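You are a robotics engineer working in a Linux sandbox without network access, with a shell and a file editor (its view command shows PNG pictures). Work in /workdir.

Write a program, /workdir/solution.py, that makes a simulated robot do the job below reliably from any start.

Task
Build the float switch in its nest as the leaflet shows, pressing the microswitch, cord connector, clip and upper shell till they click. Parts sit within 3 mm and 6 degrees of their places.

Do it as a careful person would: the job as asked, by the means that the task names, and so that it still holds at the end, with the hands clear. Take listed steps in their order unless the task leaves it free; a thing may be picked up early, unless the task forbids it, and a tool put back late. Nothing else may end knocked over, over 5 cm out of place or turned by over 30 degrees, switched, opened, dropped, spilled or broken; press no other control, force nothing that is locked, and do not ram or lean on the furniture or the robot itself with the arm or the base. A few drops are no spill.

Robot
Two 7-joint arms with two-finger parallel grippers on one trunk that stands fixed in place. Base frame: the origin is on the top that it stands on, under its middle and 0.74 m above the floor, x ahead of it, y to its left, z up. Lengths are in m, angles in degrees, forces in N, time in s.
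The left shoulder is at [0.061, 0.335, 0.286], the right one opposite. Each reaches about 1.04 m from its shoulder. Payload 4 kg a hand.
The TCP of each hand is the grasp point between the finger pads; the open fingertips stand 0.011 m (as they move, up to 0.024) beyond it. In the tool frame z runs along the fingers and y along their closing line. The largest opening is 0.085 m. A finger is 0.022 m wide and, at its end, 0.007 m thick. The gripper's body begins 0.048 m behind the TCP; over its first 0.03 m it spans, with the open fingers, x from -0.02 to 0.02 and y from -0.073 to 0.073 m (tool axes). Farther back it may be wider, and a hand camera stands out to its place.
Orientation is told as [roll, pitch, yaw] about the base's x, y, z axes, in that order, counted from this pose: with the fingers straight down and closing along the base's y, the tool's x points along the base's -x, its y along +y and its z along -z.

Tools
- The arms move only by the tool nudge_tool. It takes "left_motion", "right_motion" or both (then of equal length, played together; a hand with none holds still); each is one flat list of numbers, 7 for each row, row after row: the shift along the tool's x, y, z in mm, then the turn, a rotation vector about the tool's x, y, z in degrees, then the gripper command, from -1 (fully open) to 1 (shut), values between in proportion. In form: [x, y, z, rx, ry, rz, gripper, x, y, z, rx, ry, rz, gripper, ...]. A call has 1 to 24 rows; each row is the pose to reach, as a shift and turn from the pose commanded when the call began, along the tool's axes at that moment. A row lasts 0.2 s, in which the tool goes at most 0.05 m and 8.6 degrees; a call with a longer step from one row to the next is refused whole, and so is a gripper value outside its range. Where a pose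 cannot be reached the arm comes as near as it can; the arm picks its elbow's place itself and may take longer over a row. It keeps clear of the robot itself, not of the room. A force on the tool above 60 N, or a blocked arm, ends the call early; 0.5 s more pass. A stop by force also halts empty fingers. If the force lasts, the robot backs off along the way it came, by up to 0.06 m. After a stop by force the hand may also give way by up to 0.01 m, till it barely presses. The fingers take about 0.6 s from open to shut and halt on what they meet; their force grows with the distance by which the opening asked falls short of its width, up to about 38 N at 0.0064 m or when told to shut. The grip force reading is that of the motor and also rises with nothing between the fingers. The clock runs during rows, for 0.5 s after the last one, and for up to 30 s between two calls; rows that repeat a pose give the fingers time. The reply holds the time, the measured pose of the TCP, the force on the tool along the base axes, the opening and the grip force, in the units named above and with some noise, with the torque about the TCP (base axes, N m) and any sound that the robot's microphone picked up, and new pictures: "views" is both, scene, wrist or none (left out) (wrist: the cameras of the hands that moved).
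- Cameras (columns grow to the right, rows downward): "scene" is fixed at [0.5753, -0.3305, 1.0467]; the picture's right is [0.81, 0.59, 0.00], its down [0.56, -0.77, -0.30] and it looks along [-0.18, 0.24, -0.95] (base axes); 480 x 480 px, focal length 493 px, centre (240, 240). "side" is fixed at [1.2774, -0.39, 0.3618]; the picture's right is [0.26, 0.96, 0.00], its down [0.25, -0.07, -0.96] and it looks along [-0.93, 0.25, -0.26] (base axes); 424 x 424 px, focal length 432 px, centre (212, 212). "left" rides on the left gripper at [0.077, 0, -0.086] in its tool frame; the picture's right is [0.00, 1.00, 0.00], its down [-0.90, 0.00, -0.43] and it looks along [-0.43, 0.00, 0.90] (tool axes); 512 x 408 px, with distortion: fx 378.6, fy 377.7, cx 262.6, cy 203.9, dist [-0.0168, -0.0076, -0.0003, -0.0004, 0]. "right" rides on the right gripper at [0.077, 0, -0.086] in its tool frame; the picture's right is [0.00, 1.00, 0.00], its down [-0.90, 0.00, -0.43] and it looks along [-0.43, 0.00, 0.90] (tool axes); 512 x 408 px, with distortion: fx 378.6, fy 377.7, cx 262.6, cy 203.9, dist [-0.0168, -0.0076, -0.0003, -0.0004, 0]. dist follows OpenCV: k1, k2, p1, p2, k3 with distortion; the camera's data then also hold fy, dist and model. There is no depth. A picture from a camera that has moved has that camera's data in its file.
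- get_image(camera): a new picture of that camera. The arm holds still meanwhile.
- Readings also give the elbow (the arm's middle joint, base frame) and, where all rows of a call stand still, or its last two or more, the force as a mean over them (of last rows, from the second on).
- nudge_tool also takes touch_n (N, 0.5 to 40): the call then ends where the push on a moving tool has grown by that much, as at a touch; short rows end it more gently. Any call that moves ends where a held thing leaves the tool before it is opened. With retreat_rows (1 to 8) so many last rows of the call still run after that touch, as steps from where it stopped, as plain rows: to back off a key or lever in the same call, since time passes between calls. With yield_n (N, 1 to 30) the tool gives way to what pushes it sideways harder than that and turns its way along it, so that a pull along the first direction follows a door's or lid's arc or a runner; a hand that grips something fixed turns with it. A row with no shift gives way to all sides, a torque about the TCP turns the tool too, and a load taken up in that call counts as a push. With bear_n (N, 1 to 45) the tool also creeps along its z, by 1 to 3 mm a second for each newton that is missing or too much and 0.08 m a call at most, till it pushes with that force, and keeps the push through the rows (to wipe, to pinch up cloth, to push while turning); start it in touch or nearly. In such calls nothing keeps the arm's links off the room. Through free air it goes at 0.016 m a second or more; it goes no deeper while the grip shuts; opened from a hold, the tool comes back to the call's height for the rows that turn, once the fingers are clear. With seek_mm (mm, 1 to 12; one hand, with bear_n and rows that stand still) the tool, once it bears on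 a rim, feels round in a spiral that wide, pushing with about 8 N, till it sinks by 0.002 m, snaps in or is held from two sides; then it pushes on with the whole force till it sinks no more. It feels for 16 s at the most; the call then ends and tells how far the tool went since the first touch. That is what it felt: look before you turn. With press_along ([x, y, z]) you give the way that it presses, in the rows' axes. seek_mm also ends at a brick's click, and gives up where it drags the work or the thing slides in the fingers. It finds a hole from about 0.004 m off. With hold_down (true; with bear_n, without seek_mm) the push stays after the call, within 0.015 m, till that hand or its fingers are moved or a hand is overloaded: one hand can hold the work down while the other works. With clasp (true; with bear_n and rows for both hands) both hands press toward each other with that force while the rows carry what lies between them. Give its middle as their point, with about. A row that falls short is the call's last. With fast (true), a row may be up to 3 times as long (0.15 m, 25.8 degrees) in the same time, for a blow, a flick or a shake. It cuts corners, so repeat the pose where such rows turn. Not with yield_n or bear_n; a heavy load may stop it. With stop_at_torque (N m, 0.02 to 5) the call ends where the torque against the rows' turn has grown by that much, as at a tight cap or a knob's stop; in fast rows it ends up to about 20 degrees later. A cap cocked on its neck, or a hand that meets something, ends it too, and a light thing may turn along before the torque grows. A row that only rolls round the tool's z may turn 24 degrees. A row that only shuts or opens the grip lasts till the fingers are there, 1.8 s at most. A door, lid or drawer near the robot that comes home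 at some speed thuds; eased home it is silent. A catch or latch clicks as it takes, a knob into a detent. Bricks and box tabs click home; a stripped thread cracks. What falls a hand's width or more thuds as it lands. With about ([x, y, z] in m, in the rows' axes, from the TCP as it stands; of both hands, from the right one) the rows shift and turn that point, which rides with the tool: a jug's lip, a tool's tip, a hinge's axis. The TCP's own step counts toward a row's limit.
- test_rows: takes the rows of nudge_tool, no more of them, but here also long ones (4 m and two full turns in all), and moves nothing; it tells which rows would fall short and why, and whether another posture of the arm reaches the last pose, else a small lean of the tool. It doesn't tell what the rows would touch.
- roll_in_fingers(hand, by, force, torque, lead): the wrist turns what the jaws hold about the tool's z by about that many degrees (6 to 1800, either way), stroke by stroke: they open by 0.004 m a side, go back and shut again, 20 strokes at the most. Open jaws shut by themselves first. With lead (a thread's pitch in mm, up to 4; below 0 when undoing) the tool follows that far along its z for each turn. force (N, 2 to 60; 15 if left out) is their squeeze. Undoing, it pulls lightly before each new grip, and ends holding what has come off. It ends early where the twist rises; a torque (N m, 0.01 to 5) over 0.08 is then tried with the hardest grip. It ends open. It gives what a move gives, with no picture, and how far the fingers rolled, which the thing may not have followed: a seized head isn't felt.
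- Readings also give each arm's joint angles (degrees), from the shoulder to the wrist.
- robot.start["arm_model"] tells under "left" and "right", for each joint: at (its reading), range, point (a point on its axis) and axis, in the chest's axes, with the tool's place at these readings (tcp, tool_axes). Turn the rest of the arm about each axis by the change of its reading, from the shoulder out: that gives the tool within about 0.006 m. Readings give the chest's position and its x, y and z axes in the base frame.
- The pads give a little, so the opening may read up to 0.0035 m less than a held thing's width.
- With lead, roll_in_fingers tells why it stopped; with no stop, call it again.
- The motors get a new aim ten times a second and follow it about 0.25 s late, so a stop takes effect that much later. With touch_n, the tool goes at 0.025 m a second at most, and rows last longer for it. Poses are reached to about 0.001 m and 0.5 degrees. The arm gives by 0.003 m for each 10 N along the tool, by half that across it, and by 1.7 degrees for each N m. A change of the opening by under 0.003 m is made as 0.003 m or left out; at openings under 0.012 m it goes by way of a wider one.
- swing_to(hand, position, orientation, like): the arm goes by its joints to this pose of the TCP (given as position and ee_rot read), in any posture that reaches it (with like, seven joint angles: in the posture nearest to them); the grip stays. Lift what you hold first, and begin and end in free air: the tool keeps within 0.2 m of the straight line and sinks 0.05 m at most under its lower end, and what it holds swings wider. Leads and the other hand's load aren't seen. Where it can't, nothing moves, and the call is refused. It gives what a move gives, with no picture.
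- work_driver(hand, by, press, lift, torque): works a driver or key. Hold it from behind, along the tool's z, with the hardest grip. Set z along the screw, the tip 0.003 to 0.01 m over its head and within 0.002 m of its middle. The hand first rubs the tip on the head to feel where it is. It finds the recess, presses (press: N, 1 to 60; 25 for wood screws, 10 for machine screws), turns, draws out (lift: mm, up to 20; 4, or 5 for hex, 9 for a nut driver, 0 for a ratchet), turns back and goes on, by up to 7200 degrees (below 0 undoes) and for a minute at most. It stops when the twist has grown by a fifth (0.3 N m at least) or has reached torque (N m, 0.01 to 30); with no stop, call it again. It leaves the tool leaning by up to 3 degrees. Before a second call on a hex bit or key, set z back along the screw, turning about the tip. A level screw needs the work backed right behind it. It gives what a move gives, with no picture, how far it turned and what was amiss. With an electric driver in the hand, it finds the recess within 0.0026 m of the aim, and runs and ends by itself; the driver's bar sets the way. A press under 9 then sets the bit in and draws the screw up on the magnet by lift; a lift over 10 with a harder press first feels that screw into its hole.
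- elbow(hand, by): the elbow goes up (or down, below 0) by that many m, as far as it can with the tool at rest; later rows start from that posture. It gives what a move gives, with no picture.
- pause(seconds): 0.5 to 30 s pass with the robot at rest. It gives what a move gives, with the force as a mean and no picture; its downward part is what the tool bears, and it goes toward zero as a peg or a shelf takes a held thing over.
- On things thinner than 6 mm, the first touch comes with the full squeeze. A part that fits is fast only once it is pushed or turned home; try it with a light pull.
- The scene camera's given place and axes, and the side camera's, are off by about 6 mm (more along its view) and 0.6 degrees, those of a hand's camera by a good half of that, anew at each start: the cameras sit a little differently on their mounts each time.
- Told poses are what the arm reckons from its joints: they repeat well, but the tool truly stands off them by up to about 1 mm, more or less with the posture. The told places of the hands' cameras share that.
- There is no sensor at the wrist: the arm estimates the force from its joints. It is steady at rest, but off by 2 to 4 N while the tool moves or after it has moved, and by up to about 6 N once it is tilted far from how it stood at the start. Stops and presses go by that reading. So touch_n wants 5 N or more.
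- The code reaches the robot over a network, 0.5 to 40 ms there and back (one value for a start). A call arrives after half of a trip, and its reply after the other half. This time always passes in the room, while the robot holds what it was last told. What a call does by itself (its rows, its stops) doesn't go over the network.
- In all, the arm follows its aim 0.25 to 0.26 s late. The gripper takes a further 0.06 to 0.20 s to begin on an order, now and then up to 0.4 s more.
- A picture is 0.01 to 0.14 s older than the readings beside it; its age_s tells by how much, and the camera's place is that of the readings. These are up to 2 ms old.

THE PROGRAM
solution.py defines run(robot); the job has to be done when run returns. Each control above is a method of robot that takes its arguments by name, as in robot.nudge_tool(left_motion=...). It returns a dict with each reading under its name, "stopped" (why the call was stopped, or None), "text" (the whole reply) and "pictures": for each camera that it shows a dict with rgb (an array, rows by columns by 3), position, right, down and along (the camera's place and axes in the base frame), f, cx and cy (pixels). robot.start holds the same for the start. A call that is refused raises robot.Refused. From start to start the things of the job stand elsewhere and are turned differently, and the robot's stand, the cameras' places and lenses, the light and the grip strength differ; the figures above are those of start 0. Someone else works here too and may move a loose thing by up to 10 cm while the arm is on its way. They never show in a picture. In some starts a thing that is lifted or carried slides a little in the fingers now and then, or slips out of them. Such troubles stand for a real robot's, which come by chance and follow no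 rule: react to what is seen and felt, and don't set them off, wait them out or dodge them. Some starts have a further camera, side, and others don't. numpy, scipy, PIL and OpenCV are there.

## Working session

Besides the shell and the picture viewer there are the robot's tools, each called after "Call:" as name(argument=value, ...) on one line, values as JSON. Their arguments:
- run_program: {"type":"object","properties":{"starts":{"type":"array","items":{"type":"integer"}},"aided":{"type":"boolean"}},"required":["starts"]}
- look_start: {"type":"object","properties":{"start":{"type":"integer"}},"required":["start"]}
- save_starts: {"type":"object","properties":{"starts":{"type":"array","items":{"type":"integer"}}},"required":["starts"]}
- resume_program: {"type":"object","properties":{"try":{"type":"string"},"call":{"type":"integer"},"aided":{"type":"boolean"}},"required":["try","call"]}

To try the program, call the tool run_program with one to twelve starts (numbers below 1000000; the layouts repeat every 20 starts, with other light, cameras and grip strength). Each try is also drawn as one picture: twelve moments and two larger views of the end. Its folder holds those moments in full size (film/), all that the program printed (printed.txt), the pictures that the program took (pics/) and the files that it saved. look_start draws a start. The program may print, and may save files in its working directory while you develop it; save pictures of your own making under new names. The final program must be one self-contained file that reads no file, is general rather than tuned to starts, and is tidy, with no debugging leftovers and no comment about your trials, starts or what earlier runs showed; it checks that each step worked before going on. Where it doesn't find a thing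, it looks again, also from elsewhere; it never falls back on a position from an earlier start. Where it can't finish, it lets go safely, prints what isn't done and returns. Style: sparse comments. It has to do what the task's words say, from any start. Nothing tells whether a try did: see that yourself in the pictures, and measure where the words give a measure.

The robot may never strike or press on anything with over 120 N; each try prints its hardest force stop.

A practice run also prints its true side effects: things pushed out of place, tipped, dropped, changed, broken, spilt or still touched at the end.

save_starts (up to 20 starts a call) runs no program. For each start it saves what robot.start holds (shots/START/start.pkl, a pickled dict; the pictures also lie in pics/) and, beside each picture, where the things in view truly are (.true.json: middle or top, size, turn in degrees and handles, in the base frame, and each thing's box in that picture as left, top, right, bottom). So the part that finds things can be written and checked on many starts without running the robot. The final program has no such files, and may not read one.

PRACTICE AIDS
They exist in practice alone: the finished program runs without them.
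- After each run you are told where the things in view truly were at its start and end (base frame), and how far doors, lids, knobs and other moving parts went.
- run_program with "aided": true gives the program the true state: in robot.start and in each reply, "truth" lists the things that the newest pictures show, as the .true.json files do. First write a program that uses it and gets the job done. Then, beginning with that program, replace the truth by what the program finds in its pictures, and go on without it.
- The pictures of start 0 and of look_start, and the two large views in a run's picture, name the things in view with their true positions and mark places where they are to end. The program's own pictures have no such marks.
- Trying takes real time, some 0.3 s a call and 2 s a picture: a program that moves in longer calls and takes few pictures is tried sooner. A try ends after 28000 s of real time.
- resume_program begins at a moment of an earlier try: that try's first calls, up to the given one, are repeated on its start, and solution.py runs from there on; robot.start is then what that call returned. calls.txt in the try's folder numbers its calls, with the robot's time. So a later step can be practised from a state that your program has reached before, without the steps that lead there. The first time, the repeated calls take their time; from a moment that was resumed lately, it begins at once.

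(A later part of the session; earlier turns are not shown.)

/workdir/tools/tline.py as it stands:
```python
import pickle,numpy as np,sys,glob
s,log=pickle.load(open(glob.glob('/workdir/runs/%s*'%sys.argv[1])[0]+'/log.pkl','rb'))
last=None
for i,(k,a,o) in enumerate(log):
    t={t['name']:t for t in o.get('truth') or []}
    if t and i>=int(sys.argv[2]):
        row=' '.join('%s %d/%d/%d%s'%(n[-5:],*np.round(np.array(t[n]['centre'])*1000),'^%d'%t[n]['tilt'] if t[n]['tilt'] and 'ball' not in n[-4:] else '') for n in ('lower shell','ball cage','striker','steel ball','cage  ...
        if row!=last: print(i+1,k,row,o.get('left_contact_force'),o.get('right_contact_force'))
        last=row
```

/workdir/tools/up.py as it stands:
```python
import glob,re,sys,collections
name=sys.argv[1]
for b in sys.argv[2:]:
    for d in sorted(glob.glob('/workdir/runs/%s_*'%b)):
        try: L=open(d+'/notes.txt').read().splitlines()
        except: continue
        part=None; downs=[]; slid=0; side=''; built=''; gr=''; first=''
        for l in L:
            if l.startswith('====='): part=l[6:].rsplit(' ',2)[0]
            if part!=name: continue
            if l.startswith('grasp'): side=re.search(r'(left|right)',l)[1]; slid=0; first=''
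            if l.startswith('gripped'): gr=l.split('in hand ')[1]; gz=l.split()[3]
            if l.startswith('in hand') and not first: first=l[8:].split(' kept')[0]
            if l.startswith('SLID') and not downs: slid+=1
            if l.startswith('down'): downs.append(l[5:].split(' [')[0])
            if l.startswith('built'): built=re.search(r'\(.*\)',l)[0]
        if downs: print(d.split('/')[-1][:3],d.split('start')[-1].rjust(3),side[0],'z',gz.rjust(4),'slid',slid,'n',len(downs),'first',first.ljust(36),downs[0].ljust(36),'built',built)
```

Call:
run_program(starts=[184,185,186,187,188,189,190,191,192,193,194,195], aided=true)

```text
start 184: the program ran to its end; ended at 705 s after 381 calls; force stops 0; side effects: none; picture: runs/087_start184/film.png
truly, at the start (base frame, m): lower shell middle [0.324, -0.122, 0.009], turned -131.0 degrees; ball cage middle [0.33, 0.086, 0.008], turned 59.0 degrees; striker middle [0.371, -0.033, 0.01], turned -122.0 degrees; steel ball middle [0.641, -0.205, 0.01], turned -66.0 degrees; microswitch middle [0.496, -0.167, 0.005], turned 162.0 degrees; cord connector middle [0.553, -0.14, 0.008], turned 41.0 degrees; cage clip middle [0.668, 0.072, 0.008], turned 80.0 degrees; upper shell middle [0.414, 0.084, 0.014], turned -93.0 degrees; leaflet middle [0.404, 0.276, 0.133], turned -6.0 degrees
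truly, at the end (base frame, m): lower shell middle [0.502, -0.05, 0.017], turned 0.0 degrees; ball cage middle [0.485, -0.05, 0.02], turned 1.0 degrees; striker middle [0.505, -0.049, 0.025], turned 2.0 degrees; steel ball middle [0.475, -0.05, 0.024], turned -41.0 degrees; microswitch middle [0.525, -0.05, 0.023], turned 0.0 degrees; cord connector middle [0.56, -0.05, 0.022], turned 0.0 degrees; cage clip middle [0.485, -0.05, 0.032], turned 0.0 degrees; upper shell middle [0.502, -0.05, 0.032], turned 1.0 degrees
Trouble: the lower shell is not as it was seen
Trouble: the ball cage slipped out of the fingers
The float switch is built.
END sim time 704.9 calls 380 real 693

start 185: the program ran to its end; ended at 632 s after 380 calls; force stops 0; side effects: none; picture: runs/087_start185/film.png
truly, at the start (base frame, m): lower shell middle [0.007, -0.187, 0.009], turned 12.0 degrees; ball cage middle [0.406, -0.356, 0.008], turned 54.0 degrees; striker middle [0.128, -0.214, 0.01], turned 89.0 degrees; steel ball middle [0.228, -0.368, 0.01], turned -153.0 degrees; microswitch middle [0.268, -0.092, 0.005], turned -126.0 degrees; cord connector middle [0.501, -0.311, 0.008], turned 19.0 degrees; cage clip middle [0.365, -0.154, 0.008], turned 108.0 degrees; upper shell middle [0.296, -0.534, 0.014], turned 110.0 degrees; leaflet middle [0.544, -0.04, 0.133], turned -53.0 degrees
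truly, at the end (base frame, m): lower shell middle [0.284, -0.284, 0.017], turned -45.0 degrees; ball cage middle [0.272, -0.272, 0.02], turned -45.0 degrees; striker middle [0.286, -0.286, 0.025], turned -45.0 degrees; steel ball middle [0.269, -0.269, 0.024], turned 138.0 degrees; microswitch middle [0.3, -0.3, 0.023], turned -45.0 degrees; cord connector middle [0.325, -0.325, 0.022], turned -45.0 degrees; cage clip middle [0.272, -0.272, 0.032], turned 135.0 degrees; upper shell middle [0.284, -0.284, 0.032], turned -45.0 degrees
The float switch is built.
END sim time 632.2 calls 380 real 601

start 186: the program ran to its end; ended at 441 s after 267 calls; force stops 0; side effects: none; picture: runs/087_start186/film.png
truly, at the start (base frame, m): lower shell middle [0.236, 0.009, 0.009], turned -178.0 degrees; ball cage middle [0.338, -0.026, 0.008], turned -172.0 degrees; striker middle [0.258, -0.158, 0.01], turned -166.0 degrees; steel ball middle [0.606, 0.062, 0.01], turned -115.0 degrees; microswitch middle [0.328, 0.138, 0.005], turned 106.0 degrees; cord connector middle [0.605, -0.143, 0.008], turned -151.0 degrees; cage clip middle [0.399, -0.219, 0.008], turned 163.0 degrees; upper shell middle [0.809, -0.122, 0.014], turned -49.0 degrees; leaflet middle [0.594, 0.275, 0.133], turned 19.0 degrees
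truly, at the end (base frame, m): lower shell middle [0.502, -0.05, 0.017], turned 0.0 degrees; ball cage middle [0.485, -0.051, 0.02], turned 0.0 degrees; striker middle [0.505, -0.051, 0.025], turned 0.0 degrees; steel ball middle [0.481, -0.051, 0.024], turned -114.0 degrees; microswitch middle [0.524, -0.05, 0.023], turned 0.0 degrees; cord connector middle [0.56, -0.05, 0.022], turned 0.0 degrees; cage clip middle [0.485, -0.051, 0.032], turned -180.0 degrees; upper shell middle [0.502, -0.05, 0.032], turned 0.0 degrees
The float switch is built.
END sim time 441.4 calls 267 real 443

start 187: the program ran to its end; ended at 830 s after 505 calls; force stops 0; side effects: none; picture: runs/087_start187/film.png
truly, at the start (base frame, m): lower shell middle [0.163, 0.049, 0.009], turned 22.0 degrees; ball cage middle [0.17, -0.044, 0.008], turned 35.0 degrees; striker middle [0.189, -0.11, 0.01], turned 60.0 degrees; steel ball middle [0.422, 0.036, 0.01], turned 54.0 degrees; microswitch middle [0.099, 0.134, 0.005], turned -166.0 degrees; cord connector middle [0.385, -0.237, 0.008], turned -70.0 degrees; cage clip middle [0.121, -0.172, 0.008], turned 24.0 degrees; upper shell middle [0.435, -0.084, 0.014], turned -114.0 degrees; leaflet middle [0.639, -0.073, 0.133], turned -87.0 degrees
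truly, at the end (base frame, m): lower shell middle [0.3, -0.053, 0.017], turned -90.0 degrees; ball cage middle [0.3, -0.035, 0.02], turned -90.0 degrees; steel ball middle [0.3, -0.033, 0.024], turned 45.0 degrees; microswitch middle [0.3, -0.075, 0.023], turned -90.0 degrees; cord connector middle [0.3, -0.111, 0.022], turned -89.0 degrees; cage clip middle [0.3, -0.035, 0.032], turned 90.0 degrees; upper shell middle [0.3, -0.053, 0.032], turned -90.0 degrees
Trouble: the ball cage is not as it was seen
Trouble: the upper shell slipped out of the fingers
Trouble: the upper shell slipped out of the fingers
Trouble: the upper shell does not go in
Trouble: the upper shell does not go in
The float switch is built.
END sim time 830.2 calls 504 real 872

start 188: the program ran to its end; ended at 429 s after 266 calls; force stops 0; side effects: none; picture: runs/087_start188/film.png
truly, at the start (base frame, m): lower shell middle [0.147, -0.121, 0.009], turned -99.0 degrees; ball cage middle [0.419, 0.028, 0.008], turned 77.0 degrees; striker middle [0.272, -0.134, 0.01], turned 108.0 degrees; steel ball middle [0.472, -0.055, 0.01], turned -112.0 degrees; microswitch middle [0.081, -0.164, 0.005], turned -112.0 degrees; cord connector middle [0.31, 0.033, 0.008], turned 69.0 degrees; cage clip middle [0.508, 0.067, 0.008], turned 62.0 degrees; upper shell middle [0.406, -0.206, 0.014], turned -16.0 degrees; leaflet middle [0.42, 0.278, 0.133], turned 11.0 degrees
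truly, at the end (base frame, m): lower shell middle [0.302, -0.05, 0.017], turned 0.0 degrees; ball cage middle [0.285, -0.05, 0.02], turned 1.0 degrees; striker middle [0.306, -0.05, 0.025], turned 1.0 degrees; steel ball middle [0.283, -0.049, 0.024], turned -113.0 degrees; microswitch middle [0.324, -0.05, 0.023], turned 0.0 degrees; cord connector middle [0.36, -0.05, 0.022], turned 0.0 degrees; cage clip middle [0.285, -0.05, 0.032], turned 1.0 degrees; upper shell middle [0.302, -0.05, 0.032], turned 0.0 degrees
Trouble: the microswitch is not as it was seen
The float switch is built.
END sim time 428.7 calls 266 real 427

start 189: the program ran to its end; ended at 459 s after 278 calls; force stops 0; side effects: none; picture: runs/087_start189/film.png
truly, at the start (base frame, m): lower shell middle [0.504, -0.241, 0.009], turned 126.0 degrees; ball cage middle [0.555, 0.078, 0.008], turned -6.0 degrees; striker middle [0.375, -0.085, 0.01], turned -69.0 degrees; steel ball middle [0.677, 0.06, 0.01], turned 129.0 degrees; microswitch middle [0.31, -0.132, 0.005], turned 109.0 degrees; cord connector middle [0.44, 0.091, 0.008], turned -137.0 degrees; cage clip middle [0.348, 0.07, 0.008], turned -179.0 degrees; upper shell middle [0.745, -0.131, 0.014], turned -144.0 degrees; leaflet middle [0.419, 0.281, 0.133], turned -3.0 degrees
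truly, at the end (base frame, m): lower shell middle [0.502, -0.05, 0.017], turned 0.0 degrees; ball cage middle [0.484, -0.049, 0.02], turned 0.0 degrees; striker middle [0.505, -0.049, 0.025], turned 3.0 degrees; steel ball middle [0.481, -0.049, 0.024], turned 66.0 degrees; microswitch middle [0.524, -0.05, 0.023], turned 0.0 degrees; cord connector middle [0.56, -0.05, 0.022], turned -1.0 degrees; cage clip middle [0.484, -0.049, 0.032], turned -180.0 degrees; upper shell middle [0.502, -0.05, 0.032], turned 0.0 degrees
Trouble: the lower shell is not as it was seen
The float switch is built.
END sim time 459.0 calls 278 real 459

start 190: the program ran to its end; ended at 382 s after 248 calls; force stops 0; side effects: none; picture: runs/087_start190/film.png
truly, at the start (base frame, m): lower shell middle [0.419, -0.272, 0.009], turned 52.0 degrees; ball cage middle [0.341, -0.119, 0.008], turned -131.0 degrees; striker middle [0.573, -0.243, 0.01], turned -49.0 degrees; steel ball middle [0.362, -0.034, 0.01], turned 143.0 degrees; microswitch middle [0.347, 0.017, 0.005], turned -108.0 degrees; cord connector middle [0.508, 0.103, 0.008], turned -127.0 degrees; cage clip middle [0.571, 0.132, 0.008], turned -149.0 degrees; upper shell middle [0.646, 0.026, 0.014], turned -164.0 degrees; leaflet middle [0.495, 0.282, 0.133], turned 2.0 degrees
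truly, at the end (base frame, m): lower shell middle [0.452, -0.05, 0.017], turned 0.0 degrees; ball cage middle [0.435, -0.051, 0.02], turned 0.0 degrees; striker middle [0.455, -0.051, 0.025], turned 0.0 degrees; steel ball middle [0.431, -0.05, 0.024], turned 143.0 degrees; microswitch middle [0.474, -0.05, 0.023], turned 0.0 degrees; cord connector middle [0.51, -0.051, 0.022], turned 0.0 degrees; cage clip middle [0.435, -0.051, 0.032], turned 180.0 degrees; upper shell middle [0.452, -0.05, 0.032], turned 0.0 degrees
The float switch is built.
END sim time 382.5 calls 248 real 384

start 191: the program ran to its end; ended at 387 s after 250 calls; force stops 0; side effects: none; picture: runs/087_start191/film.png
truly, at the start (base frame, m): lower shell middle [0.148, -0.037, 0.009], turned 17.0 degrees; ball cage middle [0.41, -0.188, 0.008], turned -98.0 degrees; striker middle [0.365, 0.165, 0.01], turned -84.0 degrees; steel ball middle [0.426, 0.037, 0.01], turned -87.0 degrees; microswitch middle [0.488, 0.064, 0.005], turned -58.0 degrees; cord connector middle [0.64, -0.213, 0.008], turned 23.0 degrees; cage clip middle [0.298, -0.176, 0.008], turned 52.0 degrees; upper shell middle [0.638, -0.002, 0.014], turned 47.0 degrees; leaflet middle [0.393, 0.312, 0.133], turned -6.0 degrees
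truly, at the end (base frame, m): lower shell middle [0.402, -0.05, 0.017], turned 0.0 degrees; ball cage middle [0.384, -0.051, 0.02], turned 0.0 degrees; striker middle [0.405, -0.051, 0.025], turned 0.0 degrees; steel ball middle [0.381, -0.051, 0.024], turned -87.0 degrees; microswitch middle [0.424, -0.05, 0.023], turned 0.0 degrees; cord connector middle [0.46, -0.05, 0.022], turned 1.0 degrees; cage clip middle [0.384, -0.051, 0.032], turned 0.0 degrees; upper shell middle [0.402, -0.05, 0.032], turned 0.0 degrees
Trouble: the lower shell is not as it was seen
The float switch is built.
END sim time 386.6 calls 250 real 395

start 192: the program ran to its end; ended at 404 s after 247 calls; force stops 0; side effects: none; picture: runs/087_start192/film.png
truly, at the start (base frame, m): lower shell middle [0.138, -0.203, 0.009], turned -117.0 degrees; ball cage middle [0.449, -0.228, 0.008], turned -19.0 degrees; striker middle [0.379, 0.117, 0.01], turned -3.0 degrees; steel ball middle [0.262, -0.474, 0.01], turned 11.0 degrees; microswitch middle [0.317, 0.034, 0.005], turned 127.0 degrees; cord connector middle [0.345, -0.281, 0.008], turned 117.0 degrees; cage clip middle [0.213, 0.026, 0.008], turned 60.0 degrees; upper shell middle [0.416, -0.097, 0.014], turned 70.0 degrees; leaflet middle [0.653, -0.168, 0.133], turned -72.0 degrees
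truly, at the end (base frame, m): lower shell middle [0.3, -0.152, 0.017], turned -89.0 degrees; ball cage middle [0.3, -0.135, 0.02], turned -89.0 degrees; striker middle [0.301, -0.155, 0.025], turned -89.0 degrees; steel ball middle [0.3, -0.131, 0.024], turned 102.0 degrees; microswitch middle [0.3, -0.175, 0.023], turned -89.0 degrees; cord connector middle [0.301, -0.21, 0.022], turned -89.0 degrees; cage clip middle [0.3, -0.135, 0.032], turned 91.0 degrees; upper shell middle [0.3, -0.152, 0.032], turned -90.0 degrees
The float switch is built.
END sim time 404.0 calls 247 real 416

start 193: the program ran to its end; ended at 384 s after 249 calls; force stops 0; side effects: none; picture: runs/087_start193/film.png
truly, at the start (base frame, m): lower shell middle [0.205, -0.054, 0.009], turned 39.0 degrees; ball cage middle [0.423, -0.169, 0.008], turned 173.0 degrees; striker middle [0.498, 0.039, 0.01], turned 77.0 degrees; steel ball middle [0.535, -0.177, 0.01], turned 5.0 degrees; microswitch middle [0.43, 0.088, 0.005], turned 129.0 degrees; cord connector middle [0.308, -0.059, 0.008], turned 164.0 degrees; cage clip middle [0.623, 0.032, 0.008], turned -50.0 degrees; upper shell middle [0.322, -0.212, 0.014], turned 157.0 degrees; leaflet middle [0.468, 0.313, 0.133], turned 8.0 degrees
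truly, at the end (base frame, m): lower shell middle [0.452, -0.05, 0.017], turned 0.0 degrees; ball cage middle [0.435, -0.05, 0.02], turned 0.0 degrees; striker middle [0.455, -0.05, 0.025], turned 0.0 degrees; steel ball middle [0.431, -0.05, 0.024], turned 5.0 degrees; microswitch middle [0.474, -0.05, 0.023], turned 0.0 degrees; cord connector middle [0.51, -0.051, 0.022], turned 0.0 degrees; cage clip middle [0.435, -0.05, 0.032], turned 0.0 degrees; upper shell middle [0.452, -0.05, 0.032], turned 0.0 degrees
The float switch is built.
END sim time 384.0 calls 249 real 394

start 194: the program ran to its end; ended at 618 s after 351 calls; force stops 0; side effects: none; picture: runs/087_start194/film.png
truly, at the start (base frame, m): lower shell middle [0.333, -0.12, 0.009], turned 136.0 degrees; ball cage middle [0.175, -0.073, 0.008], turned -61.0 degrees; striker middle [0.651, 0.001, 0.01], turned 92.0 degrees; steel ball middle [0.726, -0.235, 0.01], turned -139.0 degrees; microswitch middle [0.539, -0.152, 0.005], turned -144.0 degrees; cord connector middle [0.526, -0.218, 0.008], turned 38.0 degrees; cage clip middle [0.375, 0.062, 0.008], turned 57.0 degrees; upper shell middle [0.754, -0.021, 0.014], turned 97.0 degrees; leaflet middle [0.472, 0.294, 0.133], turned -6.0 degrees
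truly, at the end (base frame, m): lower shell middle [0.502, -0.05, 0.017], turned 0.0 degrees; ball cage middle [0.485, -0.051, 0.02], turned 0.0 degrees; striker middle [0.507, -0.051, 0.025], turned -1.0 degrees; steel ball middle [0.49, -0.05, 0.024], turned -158.0 degrees; microswitch middle [0.525, -0.05, 0.023], turned 1.0 degrees; cord connector middle [0.56, -0.05, 0.022], turned 1.0 degrees; cage clip middle [0.375, 0.062, 0.008], turned 57.0 degrees; upper shell middle [0.754, -0.021, 0.014], turned 97.0 degrees
Trouble: the cord connector slipped out of the fingers
Trouble: the steel ball does not sit in its place
Trouble: no hand can get at the steel ball
Trouble: the fingers did not close on the steel ball
Trouble: no hand can get at the steel ball
Trouble: no hand can get at the steel ball
Trouble: no hand can get at the steel ball
Trouble: no hand can get at the steel ball
Trouble: the fingers did not close on the steel ball
Trouble: the fingers did not close on the steel ball
Trouble: no hand can get at the steel ball
Trouble: the fingers did not close on the steel ball
Trouble: no hand can get at the steel ball
Trouble: no hand can get at the steel ball
Trouble: no hand can get at the steel ball
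Trouble: no hand can get at the steel ball
Trouble: no hand can get at the steel ball
Not done: steel ball, clip, upper shell
END sim time 618.1 calls 351 real 583

start 195: the program ran to its end; ended at 606 s after 329 calls; force stops 0; side effects: none; picture: runs/087_start195/film.png
truly, at the start (base frame, m): lower shell middle [0.294, -0.111, 0.009], turned 132.0 degrees; ball cage middle [0.295, -0.382, 0.008], turned -80.0 degrees; striker middle [0.412, -0.199, 0.01], turned 49.0 degrees; steel ball middle [0.392, -0.329, 0.01], turned 20.0 degrees; microswitch middle [0.125, -0.1, 0.005], turned -22.0 degrees; cord connector middle [0.424, -0.392, 0.008], turned -27.0 degrees; cage clip middle [0.18, -0.315, 0.008], turned 138.0 degrees; upper shell middle [0.512, -0.293, 0.014], turned 62.0 degrees; leaflet middle [0.497, 0.011, 0.133], turned -39.0 degrees
truly, at the end (base frame, m): lower shell middle [0.213, -0.214, 0.017], turned -45.0 degrees; ball cage middle [0.201, -0.202, 0.02], turned -45.0 degrees; striker middle [0.215, -0.216, 0.025], turned -45.0 degrees; steel ball middle [0.198, -0.199, 0.024], turned 170.0 degrees; microswitch middle [0.229, -0.229, 0.023], turned -44.0 degrees; cord connector middle [0.255, -0.254, 0.022], turned -45.0 degrees; cage clip middle [0.201, -0.202, 0.032], turned 135.0 degrees; upper shell middle [0.213, -0.213, 0.032], turned -45.0 degrees
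The float switch is built.
END sim time 605.5 calls 329 real 571
```

```bash
cd /workdir; python3 tools/rep.py 87 87 14 | cut -c1-200; python3 tools/up.py "upper shell" 087 | cut -c1-150
```

```text
## 087_start184 DONE snaps 4 ['END sim time 704.9 calls 380 real 693']
    lower shell : TROUBLE Trouble('the lower shell is not as it was seen') 45.8 33
    cord connector : SLID (0.1 -0.1 -1.1 | -0.0 -0.4 0.1) kept 0.301 free 0.663 px 2.534 TRUE c(55.8 1.1 59.2) yaw 0 tilt 0 z [0.059, 0.075]
    ball cage : [swing_to t=218.6] stopped (right hand): the held thing left the tool; the commanded pose is now the measured one
    ball cage : NOTE resync (-64.0 -71.1 0.4 | 0.1 0.2 -27.6)
    ball cage : TROUBLE Trouble('the ball cage slipped out of the fingers') 218.6 135
    ball cage : NOTE resync (-0.7 -2.9 0.2 | -0.0 -0.0 -0.3)
    ball cage : astray ball cage score 16.773 share 0.699 [440.8  17.5   8.1] yaw -171.879 lean 179.983 TRUE c(440.0 18.0 8.0) yaw 8.0 tilt 0 z [0.0, 0.016]
    ball cage : grasp (30, 0) False right width 0.046 lie 90.033
    ball cage : set down at (406.0 -153.6 13.5 | 90.0 -0.0 -89.9)
    ball cage : astray ball cage score 11.349 share 0.47 [ 398.2 -153.6   13.1] yaw 90.176 lean 89.974 TRUE c(398.0 -153.0 14.0) yaw 90.0 tilt 90 z [0.0, 0.027]
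    ball cage : grasp (42, 0) False right width 0.046 lie 0.0
    ball cage : set down at (422.0 -177.7 0.0 | 0.0 0.0 -89.9)
    ball cage : astray ball cage score 18.168 share 0.756 [ 422.1 -177.7    7.9] yaw -89.752 lean 179.972 TRUE c(422.0 -177.0 8.0) yaw -90.0 tilt 0 z [0.0, 0.016]
    ball cage : grasp (42, 0) False left width 0.046 lie 90.047
## 087_start185 DONE snaps 4 ['END sim time 632.2 calls 380 real 601']
    microswitch : SLID (-1.1 0.0 -1.4 | 0.0 -1.6 0.1) kept 0.451 free 0.628 px 1.74 TRUE c(21.4 1.3 57.8) yaw -0 tilt 0 z [0.06, 0.071]
    microswitch : down (0.5 -0.3 5.2 | -0.1 -0.2 -0.1) [-0.3  0.4  1.3] proud 5.239
    microswitch : down (1.2 -0.9 5.2 | -0.1 -0.2 -0.4) [0.2 0.2 0.7] proud 5.298
    microswitch : NOTE resync (1.5 1.0 -0.4 | -0.0 0.2 0.4)
    microswitch : down (0.6 -0.1 5.1 | -0.1 -0.5 0.2) [1.3 1.9 0.9] proud 5.239
    microswitch : down (1.5 -0.3 5.4 | -0.1 -0.6 0.1) [1.  1.3 1.7] proud 5.502
    microswitch : SLID (0.1 0.0 0.3 | 0.0 3.2 0.0) kept 0.6 free 0.669 px 1.932 TRUE c(25.8 1.5 22.3) yaw 0 tilt 1 z [0.025, 0.036]
    microswitch : down (2.3 -0.6 6.0 | -0.1 2.2 0.2) [1.2 0.4 1.8] proud 6.34
    microswitch : NOTE resync (2.2 0.7 0.4 | -0.2 1.0 -0.1)
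    ball cage : grasp (0, 0) False right width 0.027 lie 0.0
    ball cage : set down at (422.0 -252.0 0.0 | 0.0 0.0 -45.0)
    ball cage : astray ball cage score 19.874 share 0.698 [ 422.3 -252.2    7.8] yaw -45.236 lean 0.012 TRUE c(423.0 -252.0 8.0) yaw -45.0 tilt 0 z [0.0, 0.016]
    striker : grasp (8, 0) False left width 0.018 lie 0.0
    striker : set down at (181.8 -203.8 -0.2 | 0.0 0.0 -45.0)
## 087_start186 DONE snaps 4 ['END sim time 441.4 calls 267 real 443']
    upper shell : grasp (0, 12) False right width 0.057 lie 0.0
    upper shell : set down at (710.4 -42.1 0.0 | 0.0 0.0 0.0)
    upper shell : astray upper shell score 19.851 share 0.925 [711.2 -41.8  14.6] yaw -0.413 lean 0.027 TRUE c(710.0 -41.0 14.0) yaw 0.0 tilt 0 z [0.0, 0.029]
    upper shell : down (0.5 0.2 2.2 | -0.1 -0.1 -0.1) [-1.4 -0.1  4.7] proud 2.306
## 087_start187 DONE snaps 4 ['END sim time 830.2 calls 504 real 872']
    lower shell : grasp (8, 0) False right width 0.052 lie 0.0
    lower shell : set down at (254.0 126.3 0.0 | 0.0 0.0 -90.0)
    lower shell : astray lower shell score 30.359 share 0.788 [253.6 127.3   7.8] yaw -89.896 lean 0.025 TRUE c(253.0 128.0 9.0) yaw -90.0 tilt 0 z [0.0, 0.017]
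    lower shell : SLID (1.1 0.1 -1.4 | -0.1 2.9 0.1) kept 0.368 free 0.644 px 5.418 TRUE c(0.1 -1.0 61.0) yaw 0 tilt 3 z [0.058, 0.08]
    microswitch : SLID (1.1 0.0 -3.8 | 0.0 -2.4 -0.2) kept 0.108 free 0.745 px 5.073 TRUE c(20.2 -0.9 55.2) yaw 0 tilt 1 z [0.057, 0.068]
    microswitch : down (-0.0 -0.0 5.6 | 0.1 -0.0 0.1) [-0.8 -0.6  0.4] proud 5.602
    microswitch : down (-0.2 0.0 5.5 | 0.1 -0.0 0.1) [-0.4  0.3  1.1] proud 5.494
    ball cage : TROUBLE Trouble('the ball cage is not as it was seen') 220.5 149
    striker : SLID (-0.7 -0.0 0.3 | 0.0 2.9 -0.0) kept 0.442 free 0.651 px 1.771 TRUE c(3.5 -0.0 53.4) yaw -1 tilt 0 z [0.051, 0.072]
    clip : SLID (-0.4 0.0 -2.5 | 0.0 0.5 0.2) kept 0.293 free 0.57 px 6.452 TRUE c(-19.1 1.2 63.1) yaw 180 tilt 0 z [0.063, 0.078]
    upper shell : [nudge_tool t=387.2] stopped in row 5 (left hand): the held thing left the tool; the commanded pose is now the measured one
    upper shell : TROUBLE Trouble('the upper shell slipped out of the fingers') 387.2 260
    upper shell : astray upper shell score 17.198 share 0.813 [426.5 -67.4  15.1] yaw -113.137 lean 0.021 TRUE c(427.0 -67.0 14.0) yaw -113.0 tilt 0 z [0.0, 0.029]
    upper shell : [nudge_tool t=426.8] stopped in row 6 (right hand): the held thing left the tool; the commanded pose is now the measured one
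## 087_start188 DONE snaps 4 ['END sim time 428.7 calls 266 real 427']
    microswitch : TROUBLE Trouble('the microswitch is not as it was seen') 93.6 56
    microswitch : grasp (0, 0) False left width 0.028 lie 0.0
    microswitch : set down at (217.9 -154.3 0.0 | 0.0 0.0 -0.0)
    microswitch : astray microswitch score 12.726 share 0.743 [ 218.9 -155.2    4.2] yaw -0.353 lean 179.876 TRUE c(217.0 -155.0 5.0) yaw 0.0 tilt 0 z [0.0, 0.011]
## 087_start189 DONE snaps 4 ['END sim time 459.0 calls 278 real 459']
    lower shell : TROUBLE Trouble('the lower shell is not as it was seen') 47.5 31
    clip : down (0.3 0.4 5.3 | 0.1 -0.5 -0.1) [-0.1  2.5  0.9] proud 5.547
    clip : down (-0.1 0.5 2.2 | 0.2 -0.5 -0.3) [1.9 1.1 4.6] proud 2.508
    upper shell : grasp (8, 0) False right width 0.057 lie 0.0
    upper shell : set down at (686.0 -13.6 0.0 | 0.0 0.0 90.0)
    upper shell : astray upper shell score 19.702 share 0.923 [686.  -13.5  15. ] yaw 89.911 lean 0.013 TRUE c(686.0 -14.0 14.0) yaw 90.0 tilt 0 z [0.0, 0.029]
    upper shell : down (0.7 0.5 2.4 | 0.1 -0.4 0.1) [0.4 1.5 8.4] proud 2.74
## 087_start190 DONE snaps 4 ['END sim time 382.5 calls 248 real 384']
## 087_start191 DONE snaps 4 ['END sim time 386.6 calls 250 real 395']
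    lower shell : grasp (16, 0) False right width 0.052 lie 0.0
    lower shell : TROUBLE Trouble('the lower shell is not as it was seen') 45.3 33
    microswitch : SLID (-0.8 -0.1 1.1 | -0.0 -1.8 0.1) kept 0.524 free 0.725 px 1.381 TRUE c(21.6 0.6 17.1) yaw -0 tilt 0 z [0.019, 0.03]
    microswitch : down (-0.4 0.5 2.4 | 0.1 -1.7 0.1) [ 1.3 -1.1  3.9] proud 2.743
## 087_start192 DONE snaps 4 ['END sim time 404.0 calls 247 real 416']
    microswitch : SLID (-0.6 0.0 1.5 | -0.0 -3.0 0.2) kept 0.387 free 0.635 px 1.269 TRUE c(21.9 0.4 17.4) yaw 1 tilt 0 z [0.019, 0.03]
    microswitch : down (-0.5 0.6 2.5 | 0.1 -3.1 0.2) [0.3 0.8 3.6] proud 3.073
    upper shell : SLID (0.6 -0.0 1.2 | 0.0 -4.3 -0.1) kept 0.548 free 0.945 px 1.73 TRUE c(-2.2 -1.3 29.4) yaw -0 tilt 4 z [0.019, 0.055]
    upper shell : down (0.6 0.2 5.7 | 0.1 -4.3 -0.3) [ 1.4 -0.3  0.8] proud 9.349
## 087_start193 DONE snaps 4 ['END sim time 384.0 calls 249 real 394']
    steel ball : SLID (0.7 -0.1 -0.0 | 0.0 0.0 0.0) kept 0.284 free 0.416 px 1.754 TRUE c(-22.9 0.5 65.9) yaw 5 tilt 0 z [0.064, 0.083]
    steel ball : SLID (-0.7 0.1 0.0 | -0.0 -0.0 -0.0) kept 0.329 free 0.397 px 1.942 TRUE c(-23.0 1.3 38.8) yaw 5 tilt 0 z [0.038, 0.057]
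    upper shell : SLID (-0.0 -0.1 -0.2 | -0.0 -1.0 -0.4) kept 0.594 free 0.837 px 1.364 TRUE c(-1.0 -1.3 48.4) yaw -1 tilt 0 z [0.043, 0.072]
## 087_start194 NOT DONE snaps 2 ['END sim time 618.1 calls 351 real 583']
    cord connector : [swing_to t=152.7] stopped (right hand): the held thing left the tool; the commanded pose is now the measured one
    cord connector : TROUBLE Trouble('the cord connector slipped out of the fingers') 152.7 97
    cord connector : astray cord connector score 9.879 share 0.588 [552.4 -11.6  14.7] yaw -51.461 lean 178.616 TRUE c(551.0 -10.0 16.0) yaw -51.0 tilt 0 z [0.008, 0.024]
    cord connector : grasp (-16, 0) False right width 0.016 lie 0.0
    cord connector : set down at (541.2 62.3 0.0 | 0.0 0.0 -0.0)
    cord connector : astray cord connector score 7.745 share 0.514 [540.4  63.6   7.6] yaw -0.128 lean 0.007 TRUE c(539.0 64.0 8.0) yaw 0.0 tilt 0 z [0.0, 0.016]
    steel ball : SLID (-0.5 -0.0 -1.9 | -0.0 0.0 0.0) kept 0.314 free 0.44 px 2.586 TRUE c(222.6 -185.6 61.0) yaw -139 tilt 0 z [0.059, 0.078]
    steel ball : SLID (-2.5 0.1 0.8 | -0.0 -0.0 -0.0) kept 0.164 free 0.437 px 7.519 TRUE c(-20.0 2.5 43.9) yaw -140 tilt 0 z [0.042, 0.062]
    steel ball : TROUBLE Trouble('the steel ball does not sit in its place') 361.7 225
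    steel ball : astray steel ball score 3.639 share 0.356 [487.6 -51.2  28.3] yaw 0.0 lean 0.0 TRUE c(486.0 -50.0 25.0) yaw -140.0 tilt 0 z [0.015, 0.034]
    steel ball : TROUBLE Trouble('no hand can get at the steel ball') 369.4 230
    steel ball : astray steel ball score 2.441 share 0.244 [505.3 -51.3  60.9] yaw -0.0 lean 0.0 TRUE c(486.0 -50.0 25.0) yaw -140.0 tilt 0 z [0.015, 0.034]
    steel ball : grasp (0, 0) False right width 0.019 lie 0.0
    steel ball : TROUBLE Trouble('the fingers did not close on the steel ball') 393.0 243
## 087_start195 DONE snaps 4 ['END sim time 605.5 calls 329 real 571']
    cord connector : grasp (0, 0) False right width 0.016 lie 0.0
    cord connector : set down at (326.5 -310.1 0.0 | 0.0 0.0 135.0)
    cord connector : astray cord connector score 7.004 share 0.43 [ 326.  -309.3    7.1] yaw 134.505 lean 178.82 TRUE c(326.0 -309.0 8.0) yaw 135.0 tilt 0 z [0.0, 0.016]
    ball cage : grasp (0, 0) False right width 0.027 lie 0.0
    ball cage : set down at (350.0 -285.5 0.0 | 0.0 0.0 -45.0)
    ball cage : astray ball cage score 19.139 share 0.695 [ 350.1 -284.9    7.7] yaw -45.018 lean 0.012 TRUE c(349.0 -285.0 8.0) yaw -45.0 tilt 0 z [0.0, 0.016]
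    steel ball : grasp (0, 0) False right width 0.019 lie 0.0
    steel ball : set down at (326.0 -285.5 -0.0 | 0.0 0.0 -45.0)
    steel ball : astray steel ball score 6.048 share 0.536 [ 326.3 -285.2    9.2] yaw 1.32 lean 0.003 TRUE c(325.0 -285.0 10.0) yaw 175.0 tilt 0 z [0.0, 0.019]
    upper shell : grasp (0, 0) False right width 0.057 lie 0.0
    upper shell : set down at (206.3 -21.8 0.0 | 0.0 0.0 -45.0)
    upper shell : astray upper shell score 18.453 share 0.866 [206.6 -21.3  14.2] yaw -44.672 lean 0.033 TRUE c(206.0 -21.0 14.0) yaw -45.0 tilt 0 z [0.0, 0.029]
    upper shell : down (0.3 -0.4 2.4 | -0.0 -0.2 -0.1) [0.6 1.6 6.8] proud 2.597
087 184 r z  0.4 slid 3 n 4 first (0.6 0.1 -0.2 | 0.0 -1.3 0.1)        (-0.3 0.1 5.3 | 0.1 -2.7 0.1)        built (-0.1 0.2 1.3 | -0.4 -1.0 -0.1) 0.83
087 185 l z  0.5 slid 1 n 1 first (0.4 0.1 -0.0 | -0.0 -1.0 0.4)       (0.0 -0.0 1.5 | 0.1 -0.1 0.0)        built (0.3 -0.2 1.4 | 0.2 -0.8 0.1) 0.772 
087 186 r z  0.9 slid 0 n 1 first (0.4 0.0 -0.1 | -0.0 -0.7 0.2)       (0.5 0.2 2.2 | -0.1 -0.1 -0.1)       built (0.6 0.4 1.7 | 0.0 -0.9 0.3) 0.924 T
087 187 r z  0.5 slid 0 n 17 first (0.6 -0.0 -0.3 | 0.0 -1.1 -0.0)      (0.2 0.3 4.0 | 0.0 -2.7 0.1)         built (0.2 0.1 1.5 | -0.4 -0.9 0.1) 0.911
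087 188 r z  0.3 slid 0 n 1 first (0.1 0.1 0.1 | 0.0 -0.4 0.2)         (-0.0 0.5 1.8 | -0.0 0.2 0.2)        built (0.1 0.6 2.0 | 0.1 -0.5 0.3) 0.957 T
087 189 r z  1.0 slid 0 n 1 first (0.3 -0.1 -0.9 | 0.0 -0.0 -0.3)      (0.7 0.5 2.4 | 0.1 -0.4 0.1)         built (-0.2 -0.1 2.4 | -0.8 -0.9 -0.1) 0.7
087 190 r z  1.0 slid 0 n 1 first (0.3 0.0 0.0 | -0.1 -0.6 0.1)        (0.2 0.1 1.9 | 0.1 -0.1 -0.1)        built (0.1 -0.0 1.7 | 0.3 -0.2 -0.2) 0.775
087 191 l z  0.5 slid 0 n 1 first (0.2 0.1 -0.0 | -0.0 -0.4 0.2)       (-0.0 -0.2 2.0 | -0.0 0.1 0.1)       built (-0.1 -0.2 1.9 | 0.0 -0.5 0.2) 0.956
087 192 r z  0.4 slid 1 n 2 first (0.2 0.3 -0.9 | -0.0 0.4 0.5)        (0.6 0.2 5.7 | 0.1 -4.3 -0.3)        built (0.1 0.4 1.5 | 0.3 -1.0 0.1) 0.906 T
087 193 r z  1.2 slid 1 n 1 first (0.4 0.1 -0.4 | -0.0 -0.8 0.2)       (0.5 -0.2 1.7 | -0.0 -0.3 0.1)       built (0.5 -0.1 1.6 | 0.4 -1.1 -0.1) 0.885
087 195 l z  0.6 slid 0 n 1 first (0.4 -0.3 -0.7 | 0.0 -0.1 -0.5)      (0.3 -0.4 2.4 | -0.0 -0.2 -0.1)      built (0.2 -0.4 1.8 | 0.3 -0.1 0.3) 0.759 
```

```bash
cd /workdir; grep "=====" runs/087_start184/notes.txt; python3 tools/tline.py 087_start184 300 | cut -c1-200 | tail -42;  sed -n '/===== steel/,$p' runs/087_start194/notes.txt | head -30 | cut -c1-200
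```

```text
===== lower shell 33.4 26
===== lower shell 45.8 33
===== microswitch 100.2 57
===== cord connector 155.4 90
===== ball cage 203.6 122
===== ball cage 218.6 135
===== ball cage 269.9 157
===== ball cage 337.4 177
===== ball cage 392.9 197
===== ball cage 445.5 219
===== striker 490.4 245
===== steel ball 529.3 268
===== clip 554.4 290
===== upper shell 606.2 323
301 get_image shell 502/-50/17  cage 485/-50/20 riker 506/-50/25  ball 482/-50/25  clip 668/72/8 shell 416/88/14 None None
302 nudge_tool shell 502/-50/17  cage 485/-50/20 riker 506/-50/25  ball 482/-50/25  clip 668/72/67 shell 416/88/14 [1.2, -1.4, -0.1] [-1.5, 0.5, -1.3]
304 swing_to shell 502/-50/17  cage 485/-50/20 riker 506/-50/25  ball 482/-50/25  clip 485/-52/74 shell 416/88/14 [0.0, -1.4, -0.4] [-1.5, 0.6, -1.2]
306 nudge_tool shell 502/-50/17  cage 485/-50/20 riker 506/-50/25  ball 482/-50/25  clip 486/-51/46 shell 416/88/14 [0.7, -2.0, -1.4] [-1.4, 0.6, -1.2]
308 nudge_tool shell 502/-50/17  cage 485/-50/20 riker 506/-50/25  ball 482/-50/25  clip 486/-51/45 shell 416/88/14 [0.7, -2.3, -1.4] [-1.4, 0.5, -1.3]
309 nudge_tool shell 503/-50/17  cage 486/-51/20 riker 506/-50/25  ball 483/-51/25  clip 486/-51/33 shell 416/88/14 [-0.3, -1.3, -1.1] [-1.3, 0.6, -1.3]
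318 nudge_tool shell 503/-50/17  cage 486/-51/20 riker 506/-50/25  ball 483/-51/25  clip 485/-51/33 shell 416/88/14 [1.3, -0.9, 18.8] [-1.3, 0.5, -1.2]
320 nudge_tool shell 503/-50/17  cage 485/-51/20 riker 506/-50/25  ball 482/-51/25  clip 485/-51/32 shell 416/88/14 [4.6, -0.6, 25.4] [-1.2, 0.5, -1.2]
321 nudge_tool shell 503/-50/17  cage 485/-50/20 riker 505/-50/25  ball 482/-51/25  clip 485/-50/32 shell 416/88/14 [1.8, -1.6, -1.7] [-1.1, 0.6, -1.2]
335 nudge_tool shell 503/-50/17  cage 485/-50/20 riker 505/-50/25  ball 482/-51/25  clip 485/-50/32 shell 415/88/78 [0.2, -3.2, 0.2] [-1.0, -1.0, -4.1]
337 swing_to shell 503/-50/17  cage 485/-50/20 riker 505/-50/25  ball 482/-51/25  clip 485/-50/32 shell 504/-49/87 [0.2, -3.2, 0.2] [-3.0, 1.3, 0.3]
339 nudge_tool shell 503/-50/17  cage 485/-50/20 riker 505/-50/25  ball 482/-51/25  clip 485/-50/32 shell 502/-50/58^1 [0.1, -3.2, 0.2] [-1.9, -0.1, 0.3]
341 nudge_tool shell 503/-50/17  cage 485/-50/20 riker 505/-50/25  ball 482/-51/25  clip 485/-50/32 shell 503/-50/57^1 [0.1, -3.2, 0.2] [-0.7, -0.4, -0.8]
344 nudge_tool shell 503/-50/17  cage 485/-50/20 riker 506/-50/25  ball 482/-51/24  clip 485/-50/32 shell 502/-50/37^3 [0.1, -3.3, 0.2] [-1.6, -0.4, 0.6]
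346 nudge_tool shell 503/-50/17  cage 485/-50/20 riker 506/-49/25  ball 482/-51/24  clip 485/-50/32 shell 503/-50/60^3 [0.1, -3.3, 0.1] [-1.7, -1.2, -4.4]
348 nudge_tool shell 503/-50/17  cage 485/-50/20 riker 506/-49/25  ball 482/-51/24  clip 485/-50/32 shell 502/-50/58 [0.1, -3.3, 0.2] [-1.5, -0.4, -1.3]
351 nudge_tool shell 503/-50/17  cage 485/-50/20 riker 506/-50/25  ball 482/-51/24  clip 485/-50/32 shell 503/-50/38^3 [0.0, -3.3, 0.1] [-1.2, -2.0, 1.2]
353 nudge_tool shell 503/-50/17  cage 485/-50/20 riker 506/-50/25  ball 482/-51/24  clip 485/-50/32 shell 503/-49/63^3 [0.0, -3.3, 0.2] [-1.7, -2.3, -3.5]
355 nudge_tool shell 503/-50/17  cage 485/-50/20 riker 506/-50/25  ball 482/-51/24  clip 485/-50/32 shell 504/-50/58^3 [0.0, -3.2, 0.1] [-1.6, 0.4, -1.5]
358 nudge_tool shell 503/-50/16  cage 485/-50/20^1 riker 506/-49/26^1  ball 475/-50/24  clip 485/-50/32^1 shell 505/-50/45^5 [0.0, -3.2, 0.1] [-1.2, -0.6, -0.7]
360 nudge_tool shell 503/-50/17  cage 485/-50/20 riker 505/-49/25  ball 476/-50/24  clip 485/-50/32 shell 505/-50/57^5 [0.0, -3.3, 0.1] [-2.8, -0.6, -3.5]
362 nudge_tool shell 503/-50/17  cage 485/-50/20 riker 505/-49/25  ball 476/-50/24  clip 485/-50/32 shell 503/-50/57 [0.0, -3.2, 0.1] [-1.7, -0.8, -2.1]
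365 nudge_tool shell 503/-50/17  cage 485/-50/20 riker 505/-49/25  ball 476/-50/24  clip 485/-50/32 shell 503/-50/34 [0.1, -3.3, 0.1] [-1.6, 1.0, 0.9]
366 nudge_tool shell 503/-50/16  cage 485/-50/20 riker 506/-49/25  ball 476/-50/24  clip 485/-50/32 shell 503/-50/33 [0.0, -3.3, 0.1] [-2.9, -0.3, 4.4]
368 nudge_tool shell 503/-50/17  cage 485/-50/20 riker 505/-49/25  ball 476/-50/24  clip 485/-50/32 shell 503/-50/34 [0.1, -3.3, 0.2] [-1.6, 1.0, 0.7]
373 nudge_tool shell 503/-50/17  cage 485/-50/20 riker 505/-49/25  ball 476/-50/24  clip 485/-50/32 shell 502/-50/34 [0.0, -3.3, 0.0] [-1.4, -0.8, 0.6]
374 nudge_tool shell 503/-50/16  cage 485/-50/20 riker 505/-49/25  ball 476/-50/24  clip 485/-50/32 shell 503/-50/33 [0.0, -3.3, 0.1] [-0.7, -0.7, 15.2]
375 nudge_tool shell 503/-50/16  cage 485/-50/20 riker 505/-49/25  ball 475/-50/24  clip 485/-50/32 shell 502/-50/32 [0.0, -3.3, 0.1] [-1.0, -1.2, 18.7]
376 nudge_tool shell 502/-50/17  cage 485/-50/20 riker 505/-49/25  ball 475/-50/24  clip 485/-50/32 shell 502/-50/32 [0.0, -3.3, 0.1] [-1.1, -1.3, -2.8]
===== steel ball 324.0 198
recognise steel ball 0.348 (727.2 -236.1 -0.1 | 0.0 0.0 -176.9) colour 0.016
grasp (0, 0) True right width 0.019 lie None
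track (727.2 -236.2 -0.2 | -0.0 0.0 0.8) 0.371
track (726.0 -235.9 -0.2 | -0.0 -0.0 0.4) 0.354
gripped (725.9 -235.8 -0.2 | -0.0 -0.0 0.0) 0.205 width 0.019 in hand (-0.3 -0.0 -0.2 | 0.2 0.2 0.3)
in hand (-0.5 -0.0 -1.9 | -0.0 0.0 0.0) kept 0.314 free 0.44 px 2.586 0.019
SLID (-0.5 -0.0 -1.9 | -0.0 0.0 0.0) kept 0.314 free 0.44 px 2.586 TRUE c(222.6 -185.6 61.0) yaw -139 tilt 0 z [0.059, 0.078]
in hand (1.4 0.0 1.8 | 0.0 0.0 -0.0) kept 0.171 free 0.249 px 0.575 0.019
nest moved (0.7 -2.0 0.2 | -0.0 -0.0 -0.3) 0.70 / lower shell (-0.1 -0.1 -0.0 | -0.0 -0.0 -0.5) 0.60 / ball cage (0.3 0.2 0.0 | 0.0 0.0 -0.3) 0.67
hover error (-1.7 2.3 45.6 | 0.1 -0.1 0.5)
in hand (-2.5 0.1 0.8 | -0.0 -0.0 -0.0) kept 0.164 free 0.437 px 7.519 0.019
SLID (-2.5 0.1 0.8 | -0.0 -0.0 -0.0) kept 0.164 free 0.437 px 7.519 TRUE c(-20.0 2.5 43.9) yaw -140 tilt 0 z [0.042, 0.062]
nest moved (0.2 -0.2 -0.3 | 0.0 -0.0 0.1) 0.78 / lower shell (-0.2 -0.1 -0.0 | 0.0 0.0 -0.6) 0.65 / ball cage (0.4 0.1 0.0 | 0.0 0.0 -0.4) 0.65
hover error (-2.4 0.5 23.0 | 0.1 -0.2 0.1)
in hand (0.0 0.1 0.0 | -0.0 -0.0 0.0) kept 0.42 free 0.432 px 0.205 0.019
nest moved (-0.3 0.2 0.1 | 0.0 -0.0 -0.0) 0.76 / lower shell (-0.2 -0.0 -0.0 | -0.0 0.0 -0.6) 0.59 / ball cage (0.3 0.1 0.0 | 0.0 -0.0 -0.5) 0.64
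hover error (0.7 -0.6 22.2 | 0.1 -0.2 0.2)
in hand (-0.5 0.2 -0.4 | -0.0 -0.0 -0.0) kept 0.309 free 0.372 px 0.822 0.019
down (0.0 0.3 7.8 | 0.1 -0.1 0.3) [-0.4  0.6 -0.6] proud 7.796
nest moved (0.1 0.0 -0.0 | 0.0 -0.0 -0.0) 0.77 / lower shell (-0.1 -0.0 -0.0 | -0.0 -0.0 -0.4) 0.61 / ball cage (0.3 0.1 -0.0 | 0.0 -0.0 -0.4) 0.68
built steel ball (-0.0 0.0 -0.1 | 0.0 -0.1 -0.0) 0.29 TRUE c(-18.0 1.5 17.0) yaw -140 tilt 0 z [0.015, 0.034]
nest moved (0.1 0.3 0.3 | 0.0 -0.0 -0.1) 0.64 / lower shell (-0.7 0.1 -0.0 | 0.0 -0.0 -0.4) 0.73 / ball cage (0.2 0.2 0.0 | -0.0 -0.0 -0.4) 0.66
built steel ball (0.1 0.2 -0.1 | -0.0 0.1 -0.0) 0.171 TRUE c(-18.1 1.1 16.7) yaw -140 tilt 0 z [0.015, 0.034]
TROUBLE Trouble('the steel ball does not sit in its place') 361.7 225
===== steel ball 361.7 225
nest moved (0.2 -0.1 -0.1 | 0.0 -0.0 0.1) 0.66 / lower shell (-0.7 0.2 -0.0 | 0.0 -0.0 -0.5) 0.73 / ball cage (0.3 0.1 0.0 | 0.0 0.0 -0.4) 0.62
built steel ball (-0.1 0.3 -0.2 | -0.1 -0.0 0.0) 0.237 TRUE c(-18.3 1.2 16.8) yaw -140 tilt 0 z [0.015, 0.034]
askew (4.0 -0.7 2.9 | -0.0 0.0 -0.0) 0.409
guesses steel ball [2.36, 2.24, 1.79, 1.72, 1.64, 1.35, 1.35, 1.33]
```

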